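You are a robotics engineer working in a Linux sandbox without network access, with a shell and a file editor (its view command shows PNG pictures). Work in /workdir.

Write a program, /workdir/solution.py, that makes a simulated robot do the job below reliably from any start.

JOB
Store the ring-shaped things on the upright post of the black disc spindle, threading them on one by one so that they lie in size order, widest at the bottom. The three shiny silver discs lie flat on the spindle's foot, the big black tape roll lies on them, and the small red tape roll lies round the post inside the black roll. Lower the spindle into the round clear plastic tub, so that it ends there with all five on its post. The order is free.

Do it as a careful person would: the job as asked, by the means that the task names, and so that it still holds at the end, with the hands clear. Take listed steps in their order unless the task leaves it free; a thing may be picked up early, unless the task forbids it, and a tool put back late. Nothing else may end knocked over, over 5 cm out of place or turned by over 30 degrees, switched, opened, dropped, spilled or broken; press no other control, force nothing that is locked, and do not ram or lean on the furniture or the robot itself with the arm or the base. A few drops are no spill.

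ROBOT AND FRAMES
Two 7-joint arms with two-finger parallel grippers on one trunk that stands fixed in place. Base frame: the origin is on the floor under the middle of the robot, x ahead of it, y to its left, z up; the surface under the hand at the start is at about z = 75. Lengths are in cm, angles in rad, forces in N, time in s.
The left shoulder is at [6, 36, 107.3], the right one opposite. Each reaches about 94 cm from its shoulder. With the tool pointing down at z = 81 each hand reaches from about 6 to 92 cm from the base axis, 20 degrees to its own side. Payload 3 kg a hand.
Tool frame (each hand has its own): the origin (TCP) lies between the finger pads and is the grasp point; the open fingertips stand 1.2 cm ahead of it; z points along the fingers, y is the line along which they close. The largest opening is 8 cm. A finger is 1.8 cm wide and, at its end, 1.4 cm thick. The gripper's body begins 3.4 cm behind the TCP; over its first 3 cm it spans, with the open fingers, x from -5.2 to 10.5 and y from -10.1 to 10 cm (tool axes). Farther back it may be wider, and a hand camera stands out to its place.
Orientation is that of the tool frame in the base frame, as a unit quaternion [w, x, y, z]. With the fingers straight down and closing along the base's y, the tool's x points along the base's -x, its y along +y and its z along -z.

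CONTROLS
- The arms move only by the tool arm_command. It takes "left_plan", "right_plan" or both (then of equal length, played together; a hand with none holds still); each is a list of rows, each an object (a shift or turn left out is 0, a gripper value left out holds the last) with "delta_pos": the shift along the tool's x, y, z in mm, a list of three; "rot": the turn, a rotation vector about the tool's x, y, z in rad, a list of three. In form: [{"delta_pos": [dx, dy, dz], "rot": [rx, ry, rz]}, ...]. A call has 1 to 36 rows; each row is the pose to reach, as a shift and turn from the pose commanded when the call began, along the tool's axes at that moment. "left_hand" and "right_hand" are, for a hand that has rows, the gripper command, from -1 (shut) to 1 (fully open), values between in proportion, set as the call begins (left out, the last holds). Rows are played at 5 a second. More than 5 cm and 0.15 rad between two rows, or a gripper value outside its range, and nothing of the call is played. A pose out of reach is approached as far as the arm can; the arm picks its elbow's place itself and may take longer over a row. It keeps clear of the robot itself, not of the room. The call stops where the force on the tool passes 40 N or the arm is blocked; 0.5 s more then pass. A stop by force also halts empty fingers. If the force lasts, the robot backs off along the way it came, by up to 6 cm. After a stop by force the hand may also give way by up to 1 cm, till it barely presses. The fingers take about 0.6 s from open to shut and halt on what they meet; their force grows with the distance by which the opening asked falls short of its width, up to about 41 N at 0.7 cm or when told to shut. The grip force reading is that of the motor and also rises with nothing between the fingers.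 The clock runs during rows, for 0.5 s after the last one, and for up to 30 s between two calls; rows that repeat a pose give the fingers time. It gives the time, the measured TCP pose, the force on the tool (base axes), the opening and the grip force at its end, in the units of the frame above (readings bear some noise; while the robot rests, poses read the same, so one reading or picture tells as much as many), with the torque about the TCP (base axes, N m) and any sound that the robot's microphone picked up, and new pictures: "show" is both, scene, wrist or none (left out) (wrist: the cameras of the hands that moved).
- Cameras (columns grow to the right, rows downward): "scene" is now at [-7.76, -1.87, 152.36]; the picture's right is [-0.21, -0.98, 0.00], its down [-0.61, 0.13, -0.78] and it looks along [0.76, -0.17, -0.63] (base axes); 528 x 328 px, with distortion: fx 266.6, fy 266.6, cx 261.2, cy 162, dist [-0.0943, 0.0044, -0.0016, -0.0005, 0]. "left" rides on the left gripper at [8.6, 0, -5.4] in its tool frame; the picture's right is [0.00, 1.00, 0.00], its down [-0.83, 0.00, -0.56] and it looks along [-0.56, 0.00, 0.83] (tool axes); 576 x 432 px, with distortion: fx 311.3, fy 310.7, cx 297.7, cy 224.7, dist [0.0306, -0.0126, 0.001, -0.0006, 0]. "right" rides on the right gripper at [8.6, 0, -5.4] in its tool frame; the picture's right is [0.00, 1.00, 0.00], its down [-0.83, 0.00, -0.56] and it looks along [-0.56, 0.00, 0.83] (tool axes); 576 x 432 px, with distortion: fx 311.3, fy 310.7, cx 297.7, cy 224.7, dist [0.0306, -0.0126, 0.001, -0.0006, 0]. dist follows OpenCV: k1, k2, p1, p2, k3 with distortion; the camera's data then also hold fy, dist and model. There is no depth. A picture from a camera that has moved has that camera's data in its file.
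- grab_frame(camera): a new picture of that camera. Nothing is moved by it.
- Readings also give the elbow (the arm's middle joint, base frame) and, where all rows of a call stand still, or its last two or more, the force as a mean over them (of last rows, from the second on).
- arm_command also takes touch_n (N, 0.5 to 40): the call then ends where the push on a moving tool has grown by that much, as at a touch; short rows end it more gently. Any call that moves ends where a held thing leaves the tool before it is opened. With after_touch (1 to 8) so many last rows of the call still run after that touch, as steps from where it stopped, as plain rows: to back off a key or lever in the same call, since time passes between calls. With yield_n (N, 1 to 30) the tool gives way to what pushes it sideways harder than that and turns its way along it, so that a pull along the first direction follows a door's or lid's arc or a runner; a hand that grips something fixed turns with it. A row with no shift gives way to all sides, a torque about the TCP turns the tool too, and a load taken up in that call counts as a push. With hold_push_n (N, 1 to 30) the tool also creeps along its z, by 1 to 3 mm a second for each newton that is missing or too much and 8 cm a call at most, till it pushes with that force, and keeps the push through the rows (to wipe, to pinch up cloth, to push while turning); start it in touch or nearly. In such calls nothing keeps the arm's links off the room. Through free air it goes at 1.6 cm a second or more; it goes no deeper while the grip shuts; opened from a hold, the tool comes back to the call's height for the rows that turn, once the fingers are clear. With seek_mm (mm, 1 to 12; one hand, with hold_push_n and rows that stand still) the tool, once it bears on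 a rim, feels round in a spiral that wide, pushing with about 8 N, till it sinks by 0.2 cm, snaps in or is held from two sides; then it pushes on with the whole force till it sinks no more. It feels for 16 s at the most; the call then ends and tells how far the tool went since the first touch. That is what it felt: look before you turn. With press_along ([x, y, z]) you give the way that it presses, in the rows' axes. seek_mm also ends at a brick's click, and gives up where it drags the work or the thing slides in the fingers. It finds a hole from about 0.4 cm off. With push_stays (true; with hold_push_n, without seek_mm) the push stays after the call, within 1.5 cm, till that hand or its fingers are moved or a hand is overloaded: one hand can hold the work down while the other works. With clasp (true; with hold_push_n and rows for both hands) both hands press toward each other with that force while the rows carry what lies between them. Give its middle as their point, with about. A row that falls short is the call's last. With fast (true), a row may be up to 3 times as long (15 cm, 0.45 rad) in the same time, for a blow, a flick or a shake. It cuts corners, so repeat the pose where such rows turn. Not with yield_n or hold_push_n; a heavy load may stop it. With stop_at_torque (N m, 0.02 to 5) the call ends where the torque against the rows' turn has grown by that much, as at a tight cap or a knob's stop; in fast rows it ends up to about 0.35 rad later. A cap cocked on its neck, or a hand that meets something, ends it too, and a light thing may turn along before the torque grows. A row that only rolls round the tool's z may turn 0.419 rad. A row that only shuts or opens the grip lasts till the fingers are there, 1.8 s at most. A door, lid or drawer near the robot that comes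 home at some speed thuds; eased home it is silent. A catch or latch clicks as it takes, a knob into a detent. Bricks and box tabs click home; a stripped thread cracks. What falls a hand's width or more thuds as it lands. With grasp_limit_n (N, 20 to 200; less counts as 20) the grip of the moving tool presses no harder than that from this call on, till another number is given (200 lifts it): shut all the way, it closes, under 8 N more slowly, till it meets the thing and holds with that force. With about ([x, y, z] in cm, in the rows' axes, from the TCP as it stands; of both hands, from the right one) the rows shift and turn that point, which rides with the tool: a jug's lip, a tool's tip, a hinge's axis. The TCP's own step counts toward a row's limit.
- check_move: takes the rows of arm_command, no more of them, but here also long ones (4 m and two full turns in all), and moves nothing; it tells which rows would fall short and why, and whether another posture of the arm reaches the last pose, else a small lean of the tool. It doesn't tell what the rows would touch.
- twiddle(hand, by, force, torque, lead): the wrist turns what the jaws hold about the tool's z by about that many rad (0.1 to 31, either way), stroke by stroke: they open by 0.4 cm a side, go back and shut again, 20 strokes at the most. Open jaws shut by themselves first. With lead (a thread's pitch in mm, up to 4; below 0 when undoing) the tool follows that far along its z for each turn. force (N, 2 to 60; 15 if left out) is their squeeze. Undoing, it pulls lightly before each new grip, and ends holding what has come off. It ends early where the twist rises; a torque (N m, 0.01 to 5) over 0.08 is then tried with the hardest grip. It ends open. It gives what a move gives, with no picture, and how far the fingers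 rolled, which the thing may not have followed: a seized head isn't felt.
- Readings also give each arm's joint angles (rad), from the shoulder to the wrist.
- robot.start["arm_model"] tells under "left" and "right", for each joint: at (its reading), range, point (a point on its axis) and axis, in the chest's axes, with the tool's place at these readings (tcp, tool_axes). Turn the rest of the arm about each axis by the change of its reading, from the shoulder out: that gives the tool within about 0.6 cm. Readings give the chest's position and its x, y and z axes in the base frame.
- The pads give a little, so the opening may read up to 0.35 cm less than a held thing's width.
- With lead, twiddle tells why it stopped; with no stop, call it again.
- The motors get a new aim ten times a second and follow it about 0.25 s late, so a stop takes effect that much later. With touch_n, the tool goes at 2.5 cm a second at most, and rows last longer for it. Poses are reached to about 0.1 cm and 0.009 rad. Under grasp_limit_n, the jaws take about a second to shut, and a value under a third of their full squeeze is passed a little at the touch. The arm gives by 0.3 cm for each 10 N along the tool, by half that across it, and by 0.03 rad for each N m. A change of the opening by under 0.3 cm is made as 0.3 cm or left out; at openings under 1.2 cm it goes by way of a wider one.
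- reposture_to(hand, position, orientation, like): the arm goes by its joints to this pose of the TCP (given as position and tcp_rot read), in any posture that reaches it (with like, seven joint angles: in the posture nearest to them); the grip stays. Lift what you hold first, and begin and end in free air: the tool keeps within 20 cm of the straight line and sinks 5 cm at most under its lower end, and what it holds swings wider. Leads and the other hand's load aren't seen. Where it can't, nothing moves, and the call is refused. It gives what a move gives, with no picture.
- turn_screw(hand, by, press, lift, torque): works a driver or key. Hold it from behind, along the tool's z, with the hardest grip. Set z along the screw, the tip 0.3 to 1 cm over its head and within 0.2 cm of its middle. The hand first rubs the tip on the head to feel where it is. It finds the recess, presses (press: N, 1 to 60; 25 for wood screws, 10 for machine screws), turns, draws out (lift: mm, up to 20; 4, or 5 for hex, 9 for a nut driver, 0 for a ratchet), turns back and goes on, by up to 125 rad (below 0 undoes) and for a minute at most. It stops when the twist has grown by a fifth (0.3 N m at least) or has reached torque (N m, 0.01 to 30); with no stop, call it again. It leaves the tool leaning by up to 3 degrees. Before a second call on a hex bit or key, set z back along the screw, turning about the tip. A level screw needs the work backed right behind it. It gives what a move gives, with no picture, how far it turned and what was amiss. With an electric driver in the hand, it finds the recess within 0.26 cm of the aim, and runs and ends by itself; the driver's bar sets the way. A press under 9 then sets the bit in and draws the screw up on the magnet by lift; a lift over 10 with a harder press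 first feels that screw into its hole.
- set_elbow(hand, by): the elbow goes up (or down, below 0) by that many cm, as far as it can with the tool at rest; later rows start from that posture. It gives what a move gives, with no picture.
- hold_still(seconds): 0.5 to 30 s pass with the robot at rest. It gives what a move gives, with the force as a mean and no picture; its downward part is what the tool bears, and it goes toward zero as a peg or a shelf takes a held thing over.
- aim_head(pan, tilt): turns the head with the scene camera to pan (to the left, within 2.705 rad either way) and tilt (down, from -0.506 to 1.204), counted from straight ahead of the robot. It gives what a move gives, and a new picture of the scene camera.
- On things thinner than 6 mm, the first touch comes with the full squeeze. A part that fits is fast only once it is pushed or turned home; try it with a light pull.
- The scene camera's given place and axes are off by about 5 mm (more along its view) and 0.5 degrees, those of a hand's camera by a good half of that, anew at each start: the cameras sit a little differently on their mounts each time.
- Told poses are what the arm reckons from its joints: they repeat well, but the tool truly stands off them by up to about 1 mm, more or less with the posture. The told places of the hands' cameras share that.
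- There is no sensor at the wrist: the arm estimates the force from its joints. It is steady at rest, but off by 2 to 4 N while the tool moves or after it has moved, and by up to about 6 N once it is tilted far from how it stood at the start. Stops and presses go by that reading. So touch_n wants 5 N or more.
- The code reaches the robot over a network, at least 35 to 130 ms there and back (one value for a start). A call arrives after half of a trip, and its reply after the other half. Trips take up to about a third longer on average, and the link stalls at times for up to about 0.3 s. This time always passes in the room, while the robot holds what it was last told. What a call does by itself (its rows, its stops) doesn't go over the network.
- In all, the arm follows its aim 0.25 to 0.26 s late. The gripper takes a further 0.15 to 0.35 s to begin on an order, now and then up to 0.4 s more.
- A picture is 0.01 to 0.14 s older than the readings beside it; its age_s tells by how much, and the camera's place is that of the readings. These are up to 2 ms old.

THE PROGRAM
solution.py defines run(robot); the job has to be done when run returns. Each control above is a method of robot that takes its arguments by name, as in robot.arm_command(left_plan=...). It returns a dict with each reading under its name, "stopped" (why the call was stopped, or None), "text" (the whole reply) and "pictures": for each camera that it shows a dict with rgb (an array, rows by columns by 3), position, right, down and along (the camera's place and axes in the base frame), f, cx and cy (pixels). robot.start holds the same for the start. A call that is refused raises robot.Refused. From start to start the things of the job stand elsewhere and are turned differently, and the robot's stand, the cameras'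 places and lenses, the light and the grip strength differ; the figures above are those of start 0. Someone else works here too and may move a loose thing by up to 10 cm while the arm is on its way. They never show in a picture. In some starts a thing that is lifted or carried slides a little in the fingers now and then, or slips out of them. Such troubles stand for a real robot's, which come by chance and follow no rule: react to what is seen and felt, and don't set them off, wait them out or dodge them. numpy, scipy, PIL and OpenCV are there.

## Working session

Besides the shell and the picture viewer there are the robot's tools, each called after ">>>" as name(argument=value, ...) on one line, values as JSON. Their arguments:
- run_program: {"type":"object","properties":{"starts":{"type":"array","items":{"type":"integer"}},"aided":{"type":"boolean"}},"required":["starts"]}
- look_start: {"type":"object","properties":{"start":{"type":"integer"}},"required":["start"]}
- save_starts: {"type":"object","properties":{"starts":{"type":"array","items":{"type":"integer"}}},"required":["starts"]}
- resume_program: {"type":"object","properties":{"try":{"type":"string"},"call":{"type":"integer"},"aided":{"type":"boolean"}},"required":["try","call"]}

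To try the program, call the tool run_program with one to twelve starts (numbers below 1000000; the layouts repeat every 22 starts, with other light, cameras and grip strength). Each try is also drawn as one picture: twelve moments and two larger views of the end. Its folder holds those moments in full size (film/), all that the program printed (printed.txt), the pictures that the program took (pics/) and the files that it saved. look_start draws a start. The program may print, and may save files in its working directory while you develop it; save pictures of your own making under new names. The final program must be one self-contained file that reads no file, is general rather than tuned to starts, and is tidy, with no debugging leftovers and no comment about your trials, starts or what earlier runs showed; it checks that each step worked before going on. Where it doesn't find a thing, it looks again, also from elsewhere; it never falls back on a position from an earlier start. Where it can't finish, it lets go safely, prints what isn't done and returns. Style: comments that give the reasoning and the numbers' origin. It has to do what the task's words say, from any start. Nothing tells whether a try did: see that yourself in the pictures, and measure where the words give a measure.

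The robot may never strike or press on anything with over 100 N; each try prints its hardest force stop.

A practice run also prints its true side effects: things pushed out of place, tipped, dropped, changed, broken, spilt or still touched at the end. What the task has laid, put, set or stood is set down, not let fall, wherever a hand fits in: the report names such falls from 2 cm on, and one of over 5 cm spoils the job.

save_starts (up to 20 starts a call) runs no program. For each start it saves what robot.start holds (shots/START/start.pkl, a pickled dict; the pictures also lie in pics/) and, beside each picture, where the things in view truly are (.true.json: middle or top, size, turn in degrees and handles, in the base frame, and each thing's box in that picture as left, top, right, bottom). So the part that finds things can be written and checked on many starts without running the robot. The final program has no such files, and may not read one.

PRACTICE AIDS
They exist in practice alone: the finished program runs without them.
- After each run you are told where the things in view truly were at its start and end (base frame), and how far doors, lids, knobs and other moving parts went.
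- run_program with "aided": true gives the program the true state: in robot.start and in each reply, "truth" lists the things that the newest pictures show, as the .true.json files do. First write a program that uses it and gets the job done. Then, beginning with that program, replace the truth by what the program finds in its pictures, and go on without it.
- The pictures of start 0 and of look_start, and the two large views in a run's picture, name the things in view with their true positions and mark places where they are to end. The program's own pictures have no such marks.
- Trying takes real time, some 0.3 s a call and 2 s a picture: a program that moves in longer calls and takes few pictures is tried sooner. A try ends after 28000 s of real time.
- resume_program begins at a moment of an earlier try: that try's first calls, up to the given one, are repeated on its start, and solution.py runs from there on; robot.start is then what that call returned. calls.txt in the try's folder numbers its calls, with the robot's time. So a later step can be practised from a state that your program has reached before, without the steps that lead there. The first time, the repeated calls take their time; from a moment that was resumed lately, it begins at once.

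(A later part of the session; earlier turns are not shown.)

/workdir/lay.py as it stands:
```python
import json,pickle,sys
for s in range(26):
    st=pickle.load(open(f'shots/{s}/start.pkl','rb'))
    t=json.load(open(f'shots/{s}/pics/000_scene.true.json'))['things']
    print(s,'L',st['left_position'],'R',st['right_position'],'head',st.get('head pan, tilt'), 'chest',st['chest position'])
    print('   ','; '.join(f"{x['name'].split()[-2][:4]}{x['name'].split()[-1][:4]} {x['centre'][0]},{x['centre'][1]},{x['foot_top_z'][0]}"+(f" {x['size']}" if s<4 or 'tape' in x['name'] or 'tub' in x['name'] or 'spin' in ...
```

View /workdir/my/a.png

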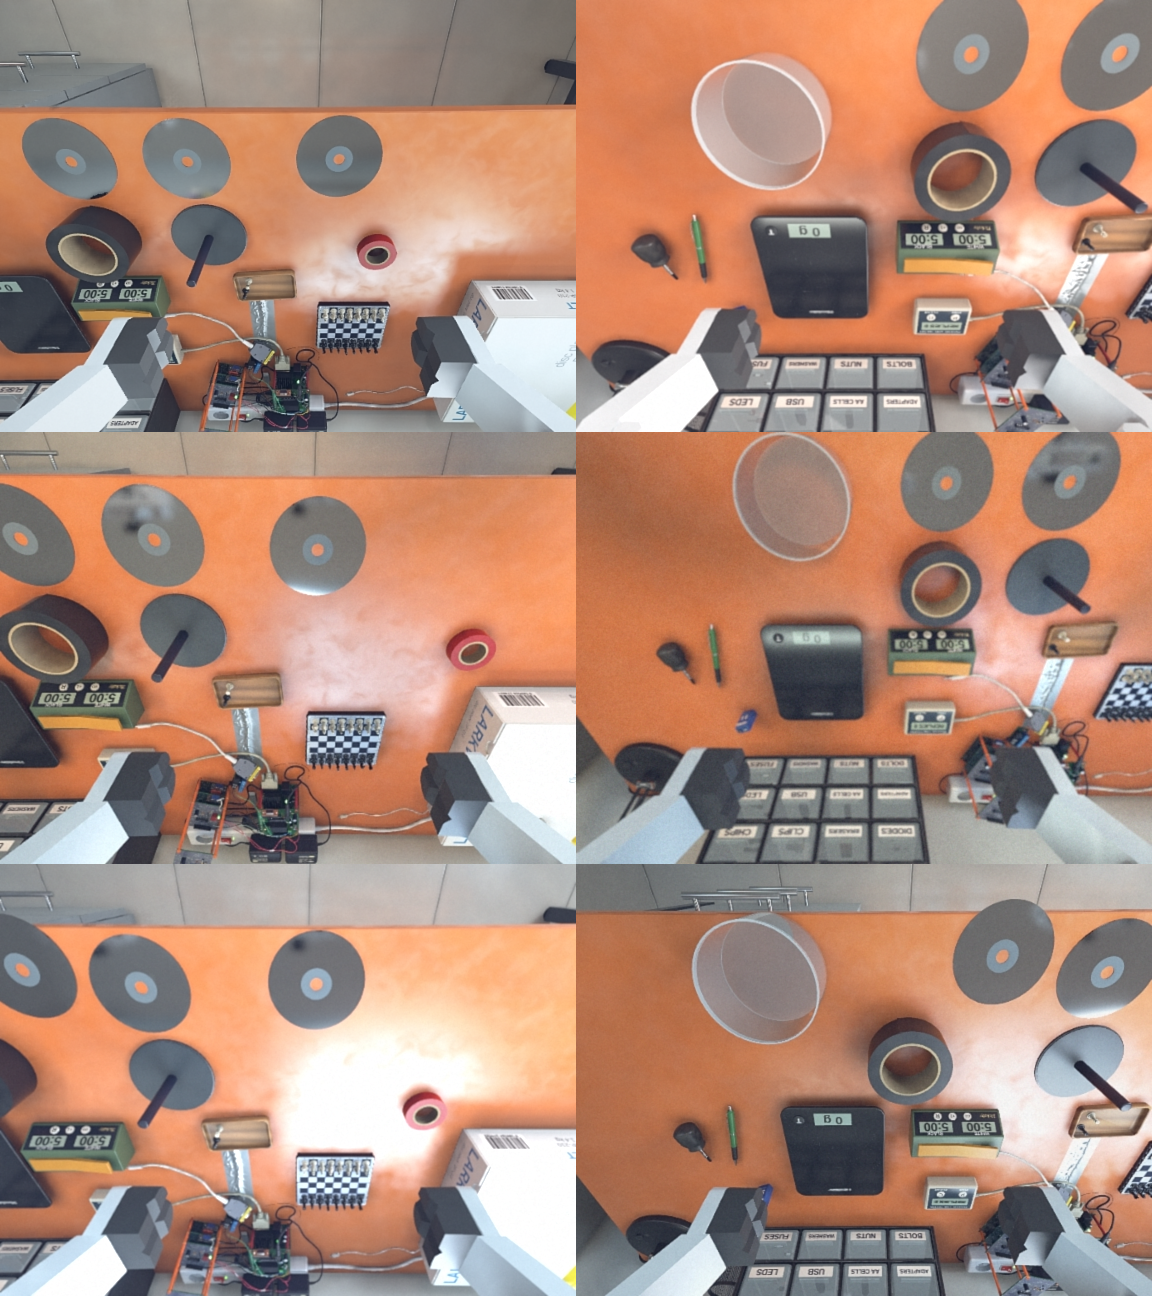

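View /workdir/my/b.png

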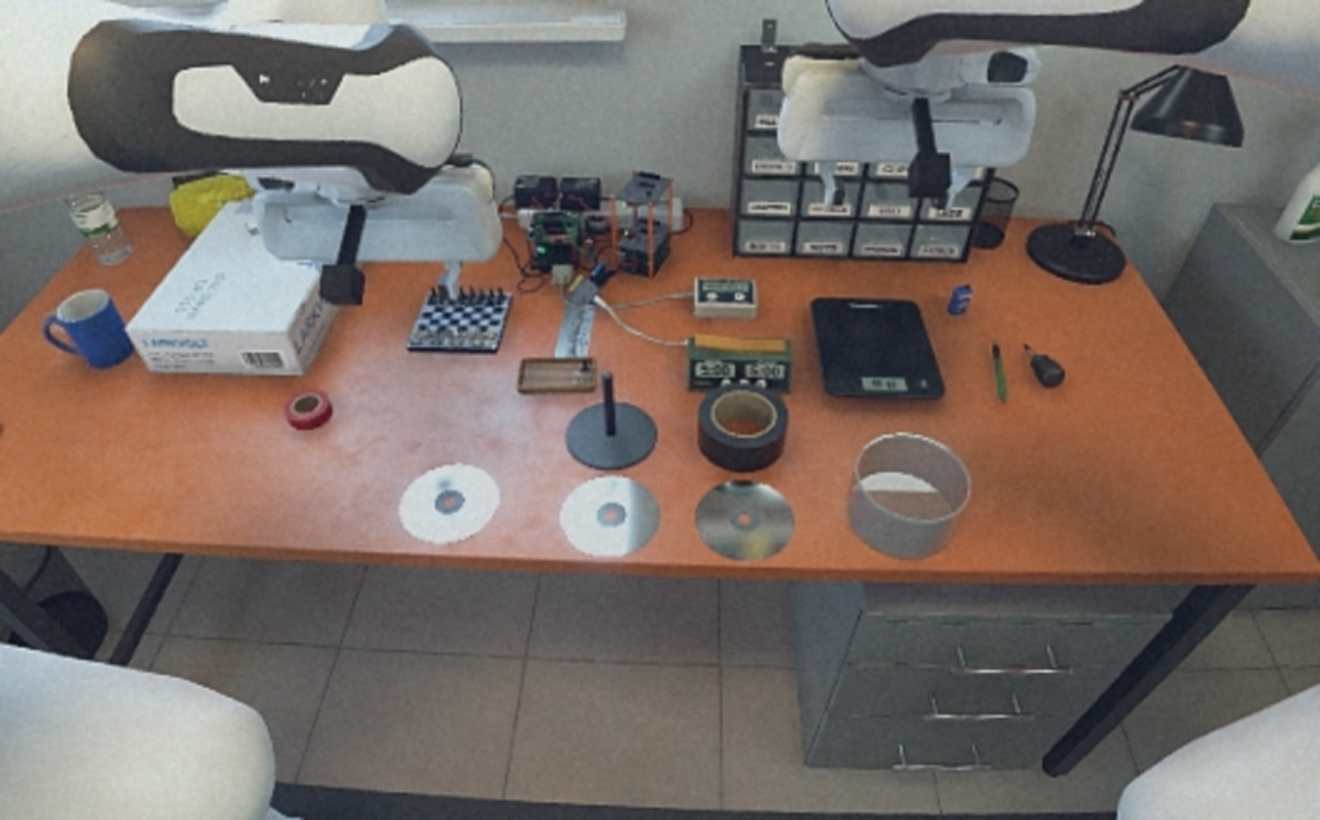

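```bash
cd /workdir; mkdir -p parts; cat > parts/base0.py <<'E'
import numpy as np, cv2, pickle
from scipy.spatial.transform import Rotation as Rot
from scipy.optimize import least_squares

def quat_to_mat(q): return Rot.from_quat([q[1],q[2],q[3],q[0]]).as_matrix()
def mat_to_quat(R):
    x,y,z,w=Rot.from_matrix(R).as_quat(); return [float(w),float(x),float(y),float(z)]
def rx(a): return Rot.from_rotvec([a,0,0]).as_matrix()
def ry(a): return Rot.from_rotvec([0,a,0]).as_matrix()
def rz(a): return Rot.from_rotvec([0,0,a]).as_matrix()
DOWN=np.diag([-1.,1.,-1.])
rad=np.radians
def frame(z,x):
    z=np.array(z,float);z/=np.linalg.norm(z);x=np.array(x,float);x-=z*(x@z);x/=np.linalg.norm(x)
    return np.column_stack([x,np.cross(z,x),z])
class Kin:
    def __init__(s,start,hand):
        m=start['arm_model'][hand]; C=np.array(start['chest axes']).T; c=np.array(start['chest position'])
        s.at=np.array(m['at']); s.rng=np.array(m['range']); s.pt=np.array(m['point'])@C.T+c
        s.ax=np.array(m['axis'])@C.T; s.ax/=np.linalg.norm(s.ax,axis=1)[:,None]
        s.tcp=C@np.array(m['tcp'])+c; s.R=C@np.array(m['tool_axes']).T
    def fk(s,q):
        R=np.eye(3);t=np.zeros(3);P=[];A=[]
        Ms=Rot.from_rotvec(s.ax*(np.array(q)-s.at)[:,None]).as_matrix()
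        for p,a,M in zip(s.pt,s.ax,Ms):
            P.append(R@p+t);A.append(R@a)
            t=t+R@(p-M@p);R=R@M
        return R@s.tcp+t,R@s.R,np.array(P),np.array(A)
    def ik(s,p,R,q,it=80):
        q=np.array(q,float);mid=s.rng.mean(1);half=(s.rng[:,1]-s.rng[:,0])/2
        for i in range(it):
            pp,RR,P,A=s.fk(q)
            e=np.r_[(p-pp)/30,Rot.from_matrix(R@RR.T).as_rotvec()]
            J=np.vstack([np.cross(A,pp-P).T/30,A.T])
            Ji=J.T@np.linalg.inv(J@J.T+1e-3*np.eye(6))
            u=(q-mid)/half
            d=Ji@e+((np.eye(7)-Ji@J)@(-u**5*0.6) if i<it-10 else 0)
            d*=min(1,0.3/(np.abs(d).max()+1e-9))
            q=np.clip(q+d,s.rng[:,0],s.rng[:,1])
        return q,np.linalg.norm(e),np.min(np.minimum(q-s.rng[:,0],s.rng[:,1]-q))
class Bot:
    def __init__(s,robot):
        s.r=robot;s.last=robot.start
    def pose(s,h): return np.array(s.last[h+'_position'],float),quat_to_mat(s.last[h+'_tcp_rot'])
    def rep(s,h,tag=''):
        l=s.last
        print(tag,h,'t',l['clock'],'p',l[h+'_position'],'q',l[h+'_tcp_rot'],'F',l[h+'_wrist_force'],'M',l[h+'_moment'],'w',l[h+'_gripper_width'],l[h+'_gripper_force'],'stop',l['stopped'])
    def move(s,h,p=None,R=None,grip=None,step=3.0,turn=0.12,hold=0,tag='',**kw):
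        p0,R0=s.pose(h)
        p=p0 if p is None else np.array(p,float); R=R0 if R is None else R
        d=R0.T@(p-p0); w=Rot.from_matrix(R0.T@R).as_rotvec()
        n=max(1,int(np.ceil(max(np.linalg.norm(d)/step,np.linalg.norm(w)/turn))))
        if n+hold>36:
            s.move(h,(p+p0)/2,R0@Rot.from_rotvec(w/2).as_matrix(),grip,step,turn,**{k:v for k,v in kw.items() if k!='show'})
            if s.last['stopped']: return s.last
            return s.move(h,p,R,grip,step,turn,hold,tag,**kw)
        rows=[{'delta_pos':(10*d*k/n).tolist(),'rot':(w*k/n).tolist()} for k in range(1,n+1)]
        rows+=[rows[-1]]*hold
        a={h+'_plan':rows}
        if grip is not None: a[h+'_hand']=float(np.clip(grip/4-1,-1,1))
        s.last=s.r.arm_command(**a,**kw); s.rep(h,tag); return s.last
    def repost(s,h,p,R,like=None):
        kw={} if like is None else {'like':[float(x) for x in like]}
        s.last=s.r.reposture_to(hand=h,position=[float(x) for x in p],orientation=mat_to_quat(R),**kw); s.rep(h,'repost'); print(s.last[h+'_joint angles'],s.last[h+'_elbow'])
    def pic(s,c): return s.r.grab_frame(camera=c)['pictures'][c]
CAM_P=np.array([8.6,0,-5.4]); CAM_A=np.array([-0.5635,0,0.8261])
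def view(target,dist,R): return np.array(target,float)-R@(CAM_A*dist+CAM_P)
def truth(rep,name): return [np.array(t['centre']) for t in rep['truth'] if t['name']==name]
E
cat > k1.py <<'E'
exec(open('parts/base0.py').read())
np.set_printoptions(precision=2,suppress=True,linewidth=150)
st=pickle.load(open('shots/0/start.pkl','rb'))
rng=np.random.default_rng(0)
for h in ['left','right']:
  K=Kin(st,h); sg=1 if h=='left' else -1
  for cam in (1,-1):
    R=frame([1,0,0],[0,cam*sg,0])
    for p in ([36,36,75],[40,20,75],[40,0,75],[52,-15,75]):
        p=np.array(p,float);p[1]*=sg
        sols=[]
        for k in range(14):
            q,e,m=K.ik(p,R,rng.uniform(K.rng[:,0],K.rng[:,1])*0.8)
            if e<1e-3 and not any(np.abs(q-s[1]).max()<0.4 for s in sols): sols.append((m,q))
        sols.sort(key=lambda s:-s[0])
        print(h,'cam out' if cam>0 else 'cam in',p)
        for m,q in sols[:3]: print('    ',round(m,2),q,'elbow',K.fk(q)[2][3],'wrist',K.fk(q)[2][5])
E
python3 k1.py
```

```text
left cam out [36. 36. 75.]
     0.24 [-1.46  1.23  0.3   2.79  1.92  1.55  0.67] elbow [ 11.88  67.97 110.5 ] wrist [15.3  42.87 80.49]
     0.08 [ 0.45  1.05 -0.03  2.88 -2.56  2.26  2.  ] elbow [ 34.46  22.46 115.83] wrist [15.3  32.37 83.01]
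left cam out [40. 20. 75.]
     0.34 [ 0.59  0.86  0.22  2.7  -2.34  1.98  1.74] elbow [ 29.33  18.24 121.64] wrist [19.3  18.56 83.67]
     0.12 [ 2.1  -1.6  -2.65  2.68  2.22  1.85  0.39] elbow [25.29 61.01 98.97] wrist [19.3  28.14 78.34]
left cam out [40.  0. 75.]
     0.58 [ 0.99  0.86  0.2   2.29 -2.03  1.7   1.5 ] elbow [ 20.76  10.7  121.7 ] wrist [19.3   0.62 83.77]
     0.35 [-0.84 -1.38  2.23  2.27 -1.27  0.62  1.57] elbow [-10.43   7.81 108.23] wrist [19.3  -0.01 83.79]
     0.18 [-2.47 -0.94 -2.68  2.31 -2.2   1.9   1.4 ] elbow [ 27.09  14.51 119.89] wrist [19.3   1.5  83.66]
left cam out [ 52. -15.  75.]
     0.6 [ 1.41  1.12 -0.37  1.66 -1.77  1.15  1.28] elbow [ 14.05   5.09 114.02] wrist [ 31.3  -12.48  83.43]
     0.28 [-1.29 -1.44  2.22  1.67 -1.26  0.7   1.26] elbow [  3.58   3.46 106.3 ] wrist [ 31.3  -12.27  83.36]
left cam in [36. 36. 75.]
     0.24 [-1.38  1.2   0.27  2.8   1.95  1.63 -2.44] elbow [ 14.39  67.32 111.26] wrist [15.3  42.73 80.65]
     0.11 [-1.19 -1.41  2.75  2.77 -1.73  1.1  -0.57] elbow [ -3.23   4.78 104.89] wrist [15.3  28.61 79.77]
left cam in [40. 20. 75.]
     0.41 [ 1.55  0.95 -0.39  2.63 -1.93  1.39 -1.1 ] elbow [  9.65   5.98 119.56] wrist [19.3  16.01 82.83]
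     0.22 [-0.86  1.5   0.5   2.7   2.35  2.   -2.64] elbow [ 29.8   57.79 102.18] wrist [19.3  27.72 79.2 ]
left cam in [40.  0. 75.]
     0.77 [ 1.45  0.87 -0.21  2.26 -1.83  1.41 -1.55] elbow [ 11.23   7.1  121.53] wrist [19.3  -0.17 83.79]
     0.15 [-2.43 -0.93 -2.72  2.3  -2.18  1.87 -1.73] elbow [ 26.25  13.92 120.24] wrist [19.3   1.35 83.69]
left cam in [ 52. -15.  75.]
     0.6 [ 1.42  1.13 -0.39  1.66 -1.76  1.14 -1.86] elbow [ 13.77   4.99 113.9 ] wrist [ 31.3  -12.5   83.43]
     0.31 [-1.31 -1.42  2.25  1.66 -1.29  0.73 -1.88] elbow [  4.1    3.41 106.92] wrist [ 31.3  -12.35  83.38]
     0.14 [-2.44 -1.13 -2.72  1.71 -2.33  1.64 -2.07] elbow [ 28.11  12.9  113.87] wrist [ 31.3  -10.81  82.72]
right cam out [ 36. -36.  75.]
     0.11 [ 1.18 -1.41 -2.75  2.77  1.73  1.1   0.57] elbow [ -3.38 -67.18 104.83] wrist [ 15.3  -43.39  79.77]
     0.08 [ 0.45  1.05 -0.03  2.88 -2.56  2.26  2.  ] elbow [ 34.44 -22.43 115.84] wrist [ 15.3  -32.36  83.01]
right cam out [ 40. -20.  75.]
     0.34 [ 0.59  0.86  0.22  2.7  -2.34  1.98  1.74] elbow [ 29.32 -18.23 121.65] wrist [ 19.3  -18.55  83.67]
     0.19 [-0.92  1.54  0.5   2.69  2.3   1.95  0.46] elbow [ 28.35 -58.99 101.11] wrist [ 19.3  -27.89  78.89]
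right cam out [40. -0. 75.]
     0.58 [ 0.96  0.87  0.22  2.29 -2.04  1.72  1.49] elbow [ 21.27 -10.95 121.63] wrist [19.3  -0.67 83.77]
     0.35 [-0.84 -1.38  2.23  2.27 -1.27  0.62  1.57] elbow [-10.44  -7.78 108.24] wrist [19.3   0.03 83.79]
right cam out [52. 15. 75.]
     0.28 [-1.29 -1.44  2.22  1.67 -1.26  0.7   1.26] elbow [  3.56  -3.44 106.31] wrist [31.3  12.28 83.36]
     0.16 [-2.46 -1.14 -2.7   1.71 -2.35  1.65  1.07] elbow [ 28.42 -13.15 113.74] wrist [31.3  10.74 82.69]
right cam in [ 36. -36.  75.]
     0.24 [ 1.4   1.21 -0.28  2.8  -1.94  1.61 -0.69] elbow [ 13.66  -4.47 111.08] wrist [ 15.3  -29.22  80.62]
     0.24 [-1.37  1.2   0.27  2.8   1.96  1.63 -2.44] elbow [ 14.57 -67.24 111.37] wrist [ 15.3  -42.73  80.69]
     0.11 [ 1.21 -1.4  -2.75  2.77  1.74  1.12 -2.56] elbow [ -2.64 -67.42 105.17] wrist [ 15.3  -43.38  79.81]
right cam in [ 40. -20.  75.]
     0.42 [-0.97 -1.31  2.44  2.6  -1.69  0.82 -0.97] elbow [ -7.66  -6.41 109.51] wrist [ 19.3  -15.04  82.28]
right cam in [40. -0. 75.]
     0.78 [ 1.51  0.88 -0.26  2.26 -1.8   1.38 -1.54] elbow [ 10.    -6.78 121.32] wrist [19.3   0.24 83.81]
     0.43 [-0.92 -1.29  2.28  2.26 -1.36  0.72 -1.54] elbow [ -8.41  -6.88 110.71] wrist [19.3   0.29 83.81]
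right cam in [52. 15. 75.]
     0.61 [ 1.41  1.12 -0.37  1.66 -1.77  1.15 -1.86] elbow [ 14.03  -5.07 114.05] wrist [31.3  12.49 83.45]
     0.31 [-1.31 -1.42  2.25  1.66 -1.29  0.73 -1.88] elbow [  4.08  -3.39 106.94] wrist [31.3  12.35 83.4 ]
```

```bash
cd /workdir; cat parts/base0.py > solution.py; cat >> solution.py <<'E'
def run(robot):
    b=Bot(robot); st=robot.start
    sp=truth(st,'disc spindle')[0]; ds=sorted(truth(st,'blank disc'),key=lambda d:d[1])
    top=np.array([sp[0],sp[1],86])
    # look at the right gripper with the left camera
    b.move('right',[55,-15,105],DOWN)
    R=rz(rad(-90))@ry(rad(-55))@DOWN
    b.repost('left',view([55,-15,109],30,R),R)
    b.pic('left')
    b.move('right',[55,-15,105],rz(rad(-90))@DOWN,grip=0)
    b.move('left',view([55,-15,107],19,R),R)
    b.pic('left')
    b.move('right',[55,-15,105],rz(rad(-90))@DOWN,grip=4,hold=3)
    b.pic('left')
    b.move('right',[55,-30,110],DOWN,grip=8)
    b.repost('left',[50,20,108],DOWN,st['left_joint angles'])
    R=ry(rad(-25))@DOWN
    b.move('left',view(top,14,R),R,show='wrist')
    R=ry(rad(34.3))@DOWN
    b.move('left',view(top,16,R),R,show='wrist')
    b.move('left',view(ds[1],28,R),R)
    b.move('left',view(ds[2],28,R),R)
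    b.move('left',view(ds[2],16,R),R,show='wrist')
    d=ds[2]
    b.move('left',[d[0]+3.3,d[1],79],DOWN,grip=0)
    b.move('left',[d[0]+3.3,d[1],75.5],DOWN,step=0.2,touch_n=5,show='wrist',tag='touch')
    print(b.last['text'])
    p,_=b.pose('left')
    b.move('left',p+[-4,-3,0],step=0.5,hold_push_n=5,show='wrist',tag='slide')
    print(b.last['text'])
    p,_=b.pose('left')
    b.move('left',p+[0,0,12],grip=None,show='both')
E
```

```text
(no output)
```

>>> run_program(starts=[0], aided=true)

```text
start 0: the program ran to its end; ended at 38 s after 19 calls; force stops 0; side effects: none; picture: runs/003_start0/film.png
truly, at the start (base frame, cm): blank disc middle [54.2, 30.2, 75.1], turned 116.0 degrees; disc spindle middle [67.5, 10.0, 80.5], turned -90.0 degrees; blank disc middle [54.5, 9.0, 75.1], turned -90.0 degrees; blank disc middle [54.5, -7.0, 75.1], turned -90.0 degrees; duct tape middle [67.5, -7.0, 77.4], turned -90.0 degrees; insulating tape middle [70.3, 37.4, 75.9], turned -172.0 degrees; clear disc tub middle [60.8, -29.2, 78.6], turned -142.0 degrees; clock reset key middle [76.5, -10.0, 76.7], slid to -0.0 (shut 0.0, open 0.2); clock lever middle [80.8, -7.0, 80.0], turned to 3.5 degrees (shut -4.0, open 4.0); clock plus one minute key middle [76.5, -7.6, 76.7], slid to -0.0 (shut 0.0, open 0.2); clock start and pause key middle [76.5, -5.2, 76.7], slid to -0.0 (shut 0.0, open 0.2); chess clock middle [79.5, -7.0, 77.3], turned -90.0 degrees; kitchen scale tare button middle [76.9, -32.5, 76.9], slid to -0.0 (shut 0.0, open 0.2); kitchen scale middle [85.5, -27.0, 75.9], turned -90.0 degrees
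truly, at the end (base frame, cm): blank disc middle [60.3, 38.0, 75.1], turned 122.0 degrees; disc spindle middle [67.5, 10.0, 80.5], turned -90.0 degrees; blank disc middle [54.5, 9.0, 75.1], turned -90.0 degrees; blank disc middle [54.5, -7.0, 75.1], turned -90.0 degrees; duct tape middle [67.5, -7.0, 77.4], turned -90.0 degrees; insulating tape middle [70.3, 37.4, 75.9], turned -172.0 degrees; clear disc tub middle [60.8, -29.2, 78.6], turned -142.0 degrees; spare white queen middle [77.2, 15.5, 76.5], turned -90.0 degrees; wooden piece tray middle [78.2, 18.5, 75.7], turned -86.0 degrees; spare black queen middle [79.7, 14.7, 76.5], turned -90.0 degrees; white rook middle [84.6, 29.6, 77.0], turned -98.0 degrees; white knight middle [84.6, 31.1, 77.0], turned 4.0 degrees; white pawn middle [86.1, 29.6, 76.8], turned -62.0 degrees; white pawn middle [86.2, 31.1, 76.8], turned -74.0 degrees; white knight middle [84.5, 38.8, 77.0], turned 14.0 degrees; white rook middle [84.6, 40.3, 77.0], turned -61.0 degrees
truly, parts that move: clock reset key slides from 0 (shut) to 2 (open) mm: -0 at the start, -0 to -0 on the way, -0 at the end; clock lever turns from -4 (shut) to 4 (open) degrees: 3.5 at the start, 3.5 to 3.5 on the way, 3.5 at the end; clock plus one minute key slides from 0 (shut) to 2 (open) mm: -0 at the start, -0 to -0 on the way, -0 at the end; clock start and pause key slides from 0 (shut) to 2 (open) mm: -0 at the start, -0 to -0 on the way, -0 at the end; kitchen scale tare button slides from 0 (shut) to 2 (open) mm: -0 at the start, -0 to -0 on the way, -0 at the end; far chessboard half turns from 180 (shut) to 0 (open) degrees: -0 at the start, -0 to -0 on the way, -0 at the end
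 stop None
 left t 29.8 p [57.39, 30.21, 78.93] q [0.003, 0.001, 1.0, 0.001] F [-0.4, 1.5, 1.3] M [-0.11, -0.2, -0.12] w 0.0 31.8 stop None
touch left t 33.6 p [57.54, 30.23, 76.23] q [-0.003, 0.002, 1.0, 0.002] F [0.3, 0.1, 1.0] M [0.05, -0.03, -0.07] w 0.0 32.1 stop stopped in row 17 (left hand): the force on the tool changed by as much as was asked; the commanded pose now lies on the row's line, as far along as the tool got
clock: 33.6
left_position: [57.54, 30.23, 76.23]
left_tcp_rot: [-0.003, 0.002, 1.0, 0.002]
left_wrist_force: [0.3, 0.1, 1.0]
left_moment: [0.05, -0.03, -0.07]
left_gripper_width: 0.0
left_gripper_force: 32.1
left_joint angles: [-0.206, 0.546, 0.267, 2.274, -0.401, 0.37, 0.398]
left_elbow: [29.21, 38.62, 130.21]
right_position: [55.05, -29.98, 109.99]
right_tcp_rot: [-0.001, -0.001, 1.0, 0.001]
right_wrist_force: [-0.4, 0.3, -0.2]
right_moment: [-0.04, 0.09, 0.08]
right_gripper_width: 8.01
right_gripper_force: 0.1
right_joint angles: [0.208, -0.18, -0.082, 2.197, -0.014, 1.126, 0.131]
right_elbow: [8.49, -36.19, 139.9]
left joints allow a turn about the tool's z of: [4.538, -2.618]
chest position: [0.0, 0.01, 107.27]
chest axes: [[1.0, 0.0, 0.0], [0.0, 1.0, 0.0], [0.0, 0.0, 1.0]]
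head pan, tilt: [-0.215, 0.681]
stopped in row 17 (left hand): the force on the tool changed by as much as was asked; the commanded pose now lies on the row's line, as far along as the tool got
slide left t 36.4 p [53.68, 27.29, 76.2] q [-0.001, 0.0, 1.0, 0.002] F [4.9, 3.1, 6.0] M [0.14, 0.03, -0.01] w 0.0 31.5 stop None
clock: 36.4
left_position: [53.68, 27.29, 76.2]
left_tcp_rot: [-0.001, 0.0, 1.0, 0.002]
left_wrist_force: [4.9, 3.1, 6.0]
left_moment: [0.14, 0.03, -0.01]
left_gripper_width: 0.0
left_gripper_force: 31.5
left_joint angles: [-0.138, 0.49, 0.251, 2.389, -0.419, 0.302, 0.489]
left_elbow: [28.0, 37.01, 131.38]
right_position: [55.04, -29.99, 109.99]
right_tcp_rot: [-0.001, -0.001, 1.0, 0.001]
right_wrist_force: [-0.6, 0.4, -0.2]
right_moment: [-0.06, 0.09, 0.1]
right_gripper_width: 8.01
right_gripper_force: 0.1
right_joint angles: [0.208, -0.18, -0.082, 2.197, -0.014, 1.126, 0.131]
right_elbow: [8.49, -36.19, 139.9]
left joints allow a turn about the tool's z of: [4.538, -2.618]
chest position: [-0.01, 0.01, 107.27]
chest axes: [[1.0, 0.0, 0.0001], [0.0, 1.0, 0.0], [-0.0001, 0.0, 1.0]]
head pan, tilt: [-0.215, 0.681]
 left t 38.0 p [53.56, 27.24, 88.04] q [-0.003, 0.001, 1.0, 0.002] F [0.1, 0.3, 0.3] M [-0.09, -0.03, -0.18] w 0.0 32.1 stop None
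```

```bash
cd /workdir; ls runs/003_start0 runs/003_start0/*/; cat runs/003_start0/calls.txt | cut -c1-200; cat > mont.py <<'E'
import sys,cv2,numpy as np
# mont.py out cols scale files...
out,cols,sc=sys.argv[1],int(sys.argv[2]),float(sys.argv[3])
ims=[cv2.imread(f) for f in sys.argv[4:]]
H=max(i.shape[0] for i in ims);W=max(i.shape[1] for i in ims)
t=[]
for f,i in zip(sys.argv[4:],ims):
    c=np.zeros((H,W,3),np.uint8);c[:i.shape[0],:i.shape[1]]=i
    c=cv2.resize(c,None,fx=sc,fy=sc,interpolation=cv2.INTER_AREA if sc<1 else cv2.INTER_CUBIC)
    cv2.putText(c,f.split('/')[-1][:-4],(3,12),0,0.4,(0,255,255),1);t.append(c)
while len(t)%cols:t.append(np.zeros_like(t[0]))
cv2.imwrite(out,np.vstack([np.hstack(t[i:i+cols]) for i in range(0,len(t),cols)]))
E
python3 mont.py my/a.png 3 0.9 $(ls runs/003_start0/pics/*left.png | tail -9)
```

```text
runs/003_start0:
calls.txt
film
film.png
pics
printed.txt
solution.py

runs/003_start0/film/:
00_0s.png
01_8s.png
02_8s.png
03_14s.png
04_20s.png
05_20s.png
06_26s.png
07_26s.png
08_34s.png
09_38s.png
10_38s.png
11_38s.png

runs/003_start0/pics/:
000_left.json
000_left.png
000_right.json
000_right.png
000_scene.json
000_scene.png
003_left.json
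003_left.png
007_left.json
007_left.png
009_left.json
009_left.png
013_left.json
013_left.png
015_left.json
015_left.png
019_left.json
019_left.png
021_left.json
021_left.png
023_left.json
023_left.png
024_left.json
024_left.png
024_scene.json
024_scene.png
1 1.0 s arm_command
2 4.5 s reposture_to
3 4.5 s grab_frame
4 8.0 s arm_command
5 9.3 s arm_command
6 9.4 s grab_frame
7 10.7 s arm_command
8 10.8 s grab_frame
9 14.1 s arm_command
10 17.7 s reposture_to
11 20.0 s arm_command
12 22.5 s arm_command
13 24.2 s arm_command
14 26.4 s arm_command
15 27.9 s arm_command
16 29.8 s arm_command
17 33.6 s arm_command
18 36.4 s arm_command
19 38.0 s arm_command
```

View /workdir/my/a.png

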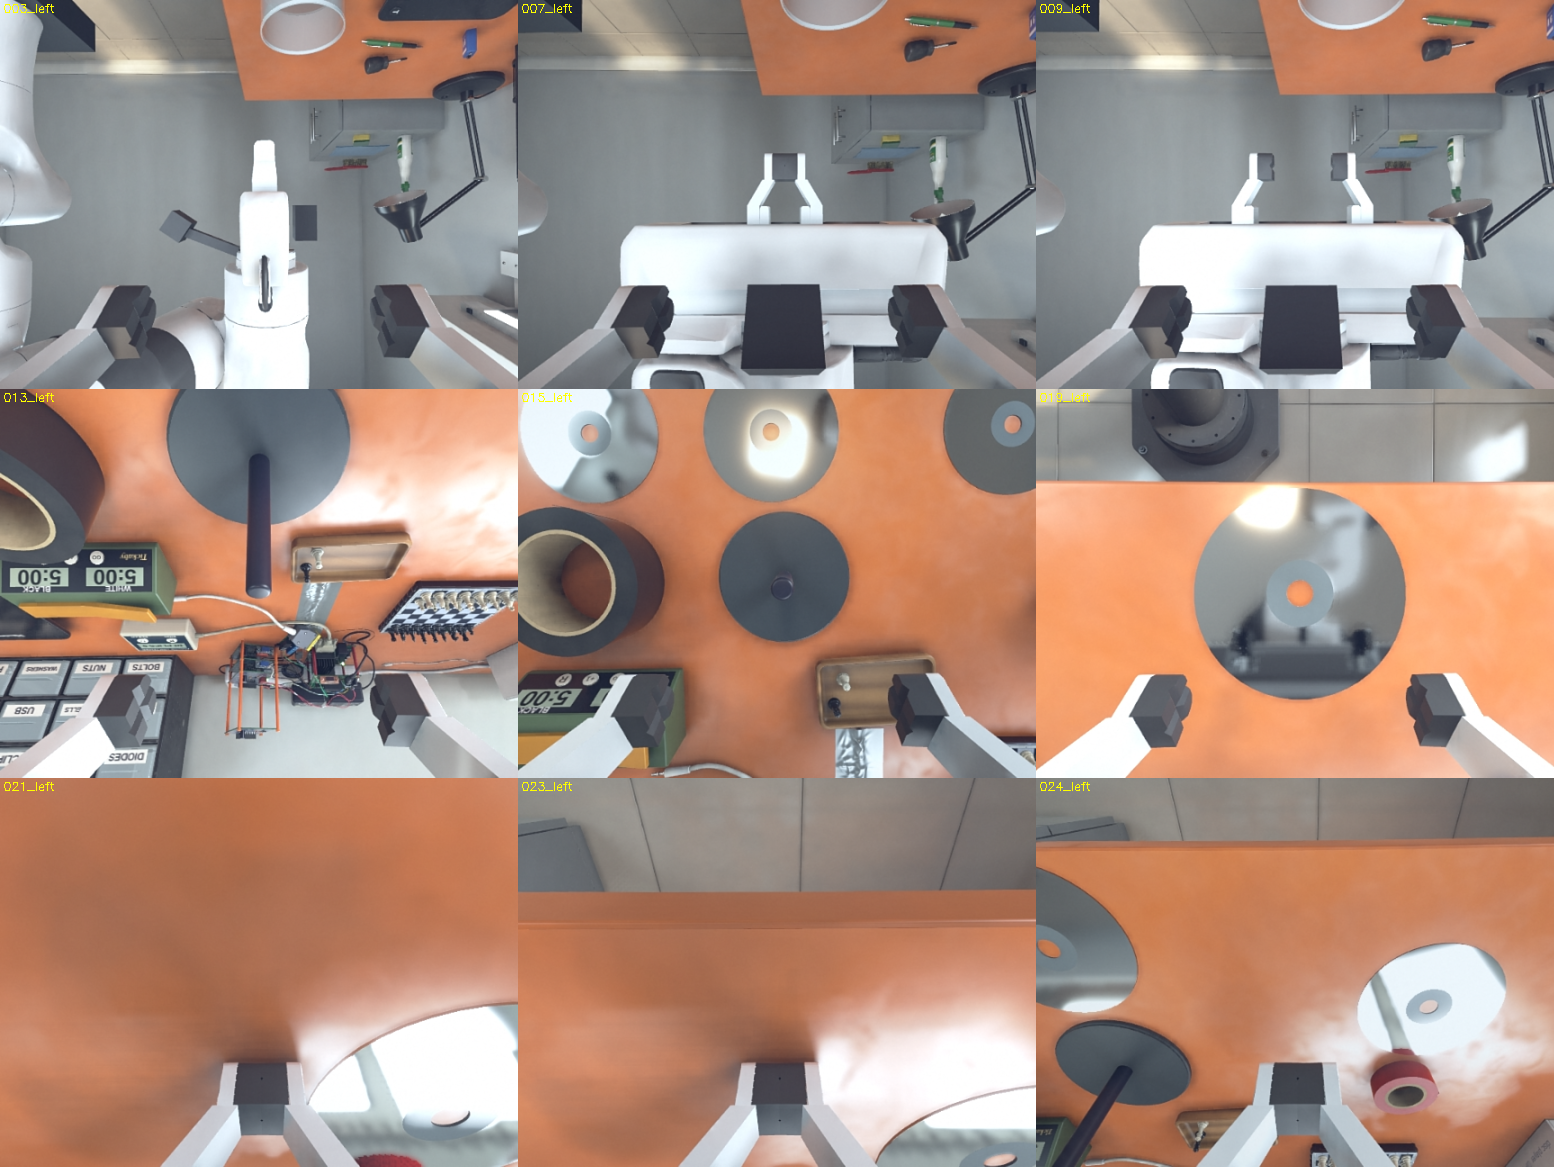

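```bash
cd /workdir; python3 - <<'E'
import cv2,numpy as np,json
d='runs/003_start0/pics/'
def crop(n,x,y,r,s): return cv2.resize(cv2.imread(d+n+'.png')[y-r:y+r,x-r:x+r],(s,s),interpolation=cv2.INTER_CUBIC)
a=np.hstack([crop('003_left',275,250,110,660),crop('009_left',295,220,110,660)])
b=np.hstack([crop('013_left',287,215,30,440),crop('015_left',294,220,30,440),crop('019_left',293,226,55,440)])
cv2.imwrite('my/a.png',np.vstack([a,b]))
for n in ['003','009','013','015','019']: print(open(d+n+'_left.json').read()[:170])
E
```

```text
{"position": [55.05, 14.92, 109.3], "right": [1.0, 0.0002, 0.0047], "down": [-0.0047, -0.012, 0.9999], "along": [0.0003, -0.9999, -0.012], "f": 311.3, "cx": 297.7, "cy": 
{"position": [54.94, 4.0, 107.19], "right": [1.0, -0.0031, -0.0018], "down": [0.0017, -0.0154, 0.9999], "along": [-0.0031, -0.9999, -0.0154], "f": 311.3, "cx": 297.7, "cy
{"position": [55.41, 10.0, 93.11], "right": [-0.0078, 0.9999, 0.0077], "down": [0.5156, -0.0026, 0.8568], "along": [0.8568, 0.0106, -0.5155], "f": 311.3, "cx": 297.7, "cy
{"position": [66.03, 9.98, 101.31], "right": [0.008, 1.0, -0.0027], "down": [0.9952, -0.0076, 0.0977], "along": [0.0977, -0.0035, -0.9952], "f": 311.3, "cx": 297.7, "cy":
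{"position": [54.24, 30.12, 91.12], "right": [-0.004, 1.0, 0.0014], "down": [1.0, 0.0039, -0.008], "along": [-0.008, 0.0013, -1.0], "f": 311.3, "cx": 297.7, "cy": 224.7, 
```

View /workdir/my/a.png

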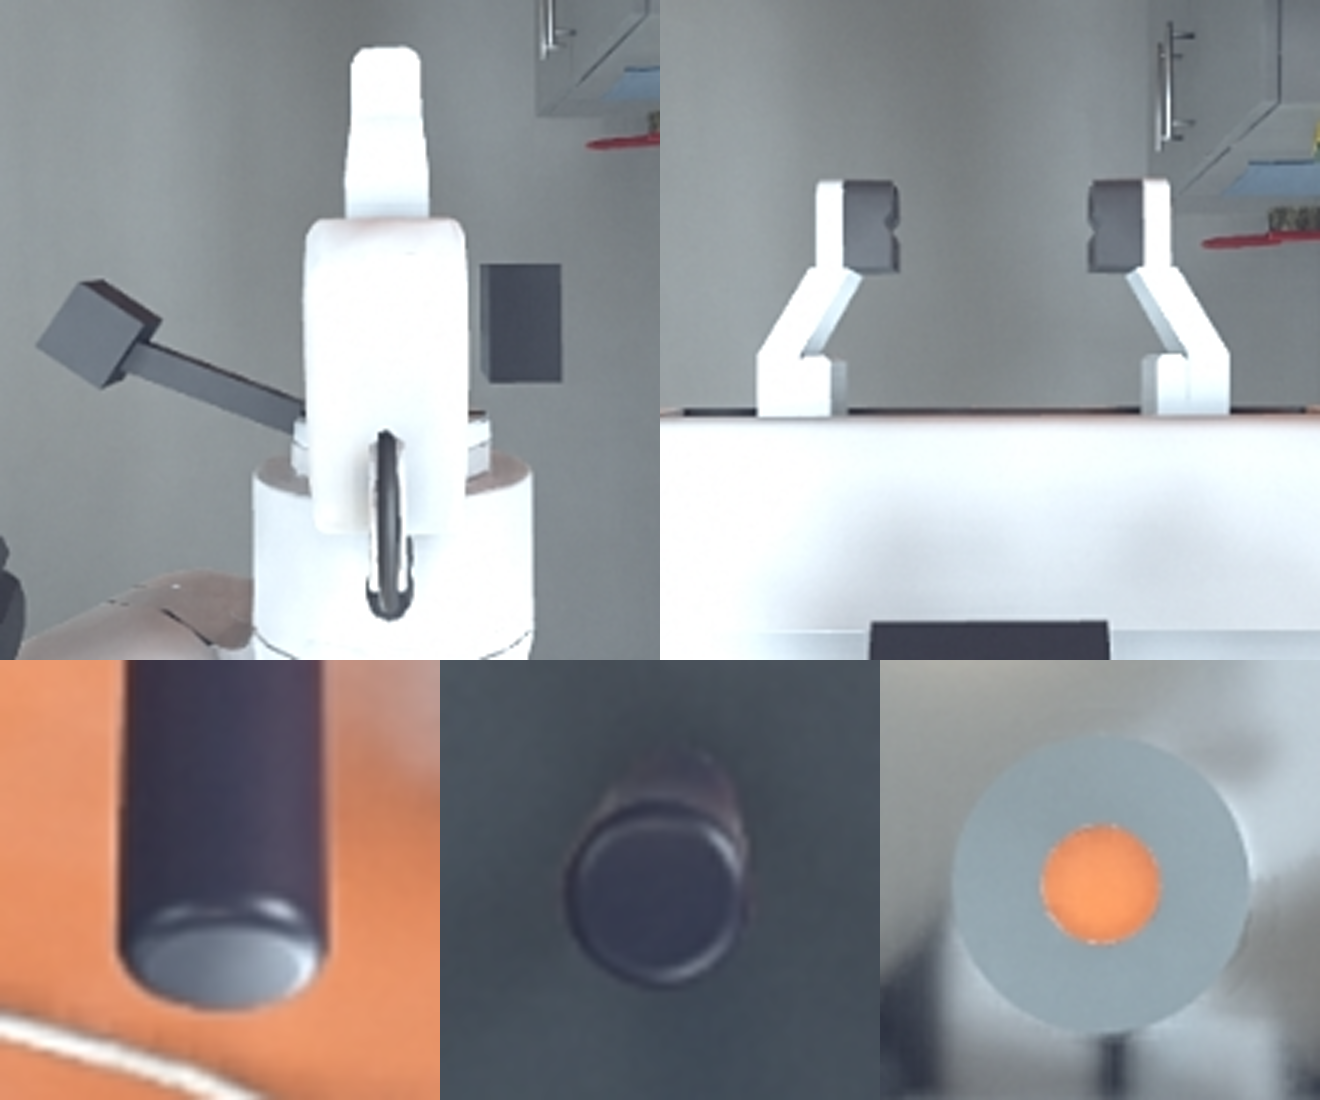

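```bash
cd /workdir
cat parts/base0.py > solution.py; cat >> solution.py <<'E'
def run(robot):
    b=Bot(robot); st=robot.start
    K={h:Kin(st,h) for h in ('left','right')}
    SG={'left':1,'right':-1}
    sp=truth(st,'disc spindle')[0]; ds=sorted(truth(st,'blank disc'),key=lambda d:d[1])
    xe=sp[0]-20; ys=sp[1]-1
    def tr(h,name,near):
        r=robot.grab_frame(camera=h)
        for t in r['truth']:
            if t['name'] in ('blank disc','disc spindle','duct tape','insulating tape','clear disc tub') and np.linalg.norm(np.array(t['centre'][:2])-near[:2])<9: print('   T',t['name'],t['centre'],t['tilt'],t['foot_top_z'])
        return min(truth(r,name),key=lambda d:np.linalg.norm(d[:2]-near[:2]))
    def park(h):
        p,_=b.pose(h); b.move(h,[p[0],p[1],max(p[2],102)])
        b.repost(h,[42,42*SG[h],108],DOWN,[0,-0.4,0,2.4,0,1.15,0])
    def slide(h,d,y):
        b.move(h,[d[0],d[1],92],DOWN,grip=0)
        for k in range(3):
            b.move(h,[d[0],d[1],78],DOWN)
            e=tr(h,'blank disc',d)
            if np.linalg.norm(e-d)<0.3: break
            d=e
        b.move(h,[d[0],d[1],75.5],DOWN,step=0.2,touch_n=5,tag='touch')
        p,_=b.pose(h)
        b.move(h,[xe+3.5,y,p[2]],step=0.8,hold_push_n=5,tag='slide')
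        b.move(h,[xe+3.5,y,92],DOWN)
        return tr(h,'blank disc',np.array([xe+3.5,y]))
    park('right')
    d3=slide('left',ds[2],ys+28)
    d2=slide('left',ds[1],ys+14)
    park('left')
    d1=slide('right',ds[0],ys-15)
    h='right'
    b.move(h,[sp[0],sp[1],93],DOWN,grip=5)
    sp=tr(h,'disc spindle',sp)
    b.move(h,[sp[0],sp[1],84],DOWN)
    b.move(h,grip=0,tag='grip')
    b.move(h,[sp[0],sp[1],85],DOWN); tr(h,'disc spindle',sp)
    b.move(h,[xe+6,ys,85],DOWN,step=2)
    b.move(h,[xe+6,ys,83.5],DOWN,step=0.2,touch_n=5)
    b.move(h,grip=5)
    b.move(h,[xe+6,ys,95],DOWN,grip=8)
    sp=tr(h,'disc spindle',np.array([xe+6,ys]))
    R=rz(rad(-90))@ry(rad(34.3))@DOWN
    b.repost(h,view([sp[0],sp[1],86],22,R),R)
    b.move(h,view([sp[0],sp[1],86],18,R),R,show='wrist')
    h='left'; S=frame([1,0,0],[0,-1,0])
    p=np.array([xe-6,d2[1],97]); q,e,m=K[h].ik(p,S,[1.45,0.87,-0.21,2.26,-1.83,1.41,-1.55]); print('ik',q,e,m)
    b.repost(h,p,S,q)
    for d in (d2,d3):
        b.move(h,[xe-6,d[1],75.2],S,grip=3,show='both')
        print(b.last[h+'_joint angles'],b.last[h+'_elbow'])
        b.move(h,[d[0]-5.6,d[1],75.2],S,step=1,touch_n=8)
        b.move(h,grip=0,tag='grip')
        b.move(h,[d[0]-5.6,d[1],86.8],S,step=1.5); e=tr('right','blank disc',d)
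        b.move(h,[sp[0]-5.6,sp[1],86.8],S,step=1.5,show='both')
        for k in range(2):
            e=[x for x in truth(robot.grab_frame(camera='right'),'blank disc') if x[2]>80][0]; print('disc',e,'post',sp)
            p,_=b.pose(h)
            b.move(h,[p[0]+sp[0]-e[0],p[1]+sp[1]-e[1],86.5])
        p,_=b.pose(h); tr('right','blank disc',sp)
        b.move(h,[p[0],p[1],85],step=0.15,touch_n=5,tag='thread'); tr('right','blank disc',sp)
        b.move(h,[p[0],p[1],78.5],step=0.5,touch_n=7,tag='down'); tr('right','blank disc',sp)
        b.move(h,[p[0],p[1],76.5],step=0.15,touch_n=5,tag='bottom'); tr('right','blank disc',sp)
        p,_=b.pose(h)
        b.move(h,p+[0,0,0.25])
        b.move(h,grip=0.5,tag='open'); tr('right','blank disc',sp)
        b.move(h,p+[-3,0,0.25],step=0.5); sp=tr('right','disc spindle',sp)
        b.move(h,[xe-6,p[1],p[2]],show='both')
E
```

```text
(no output)
```

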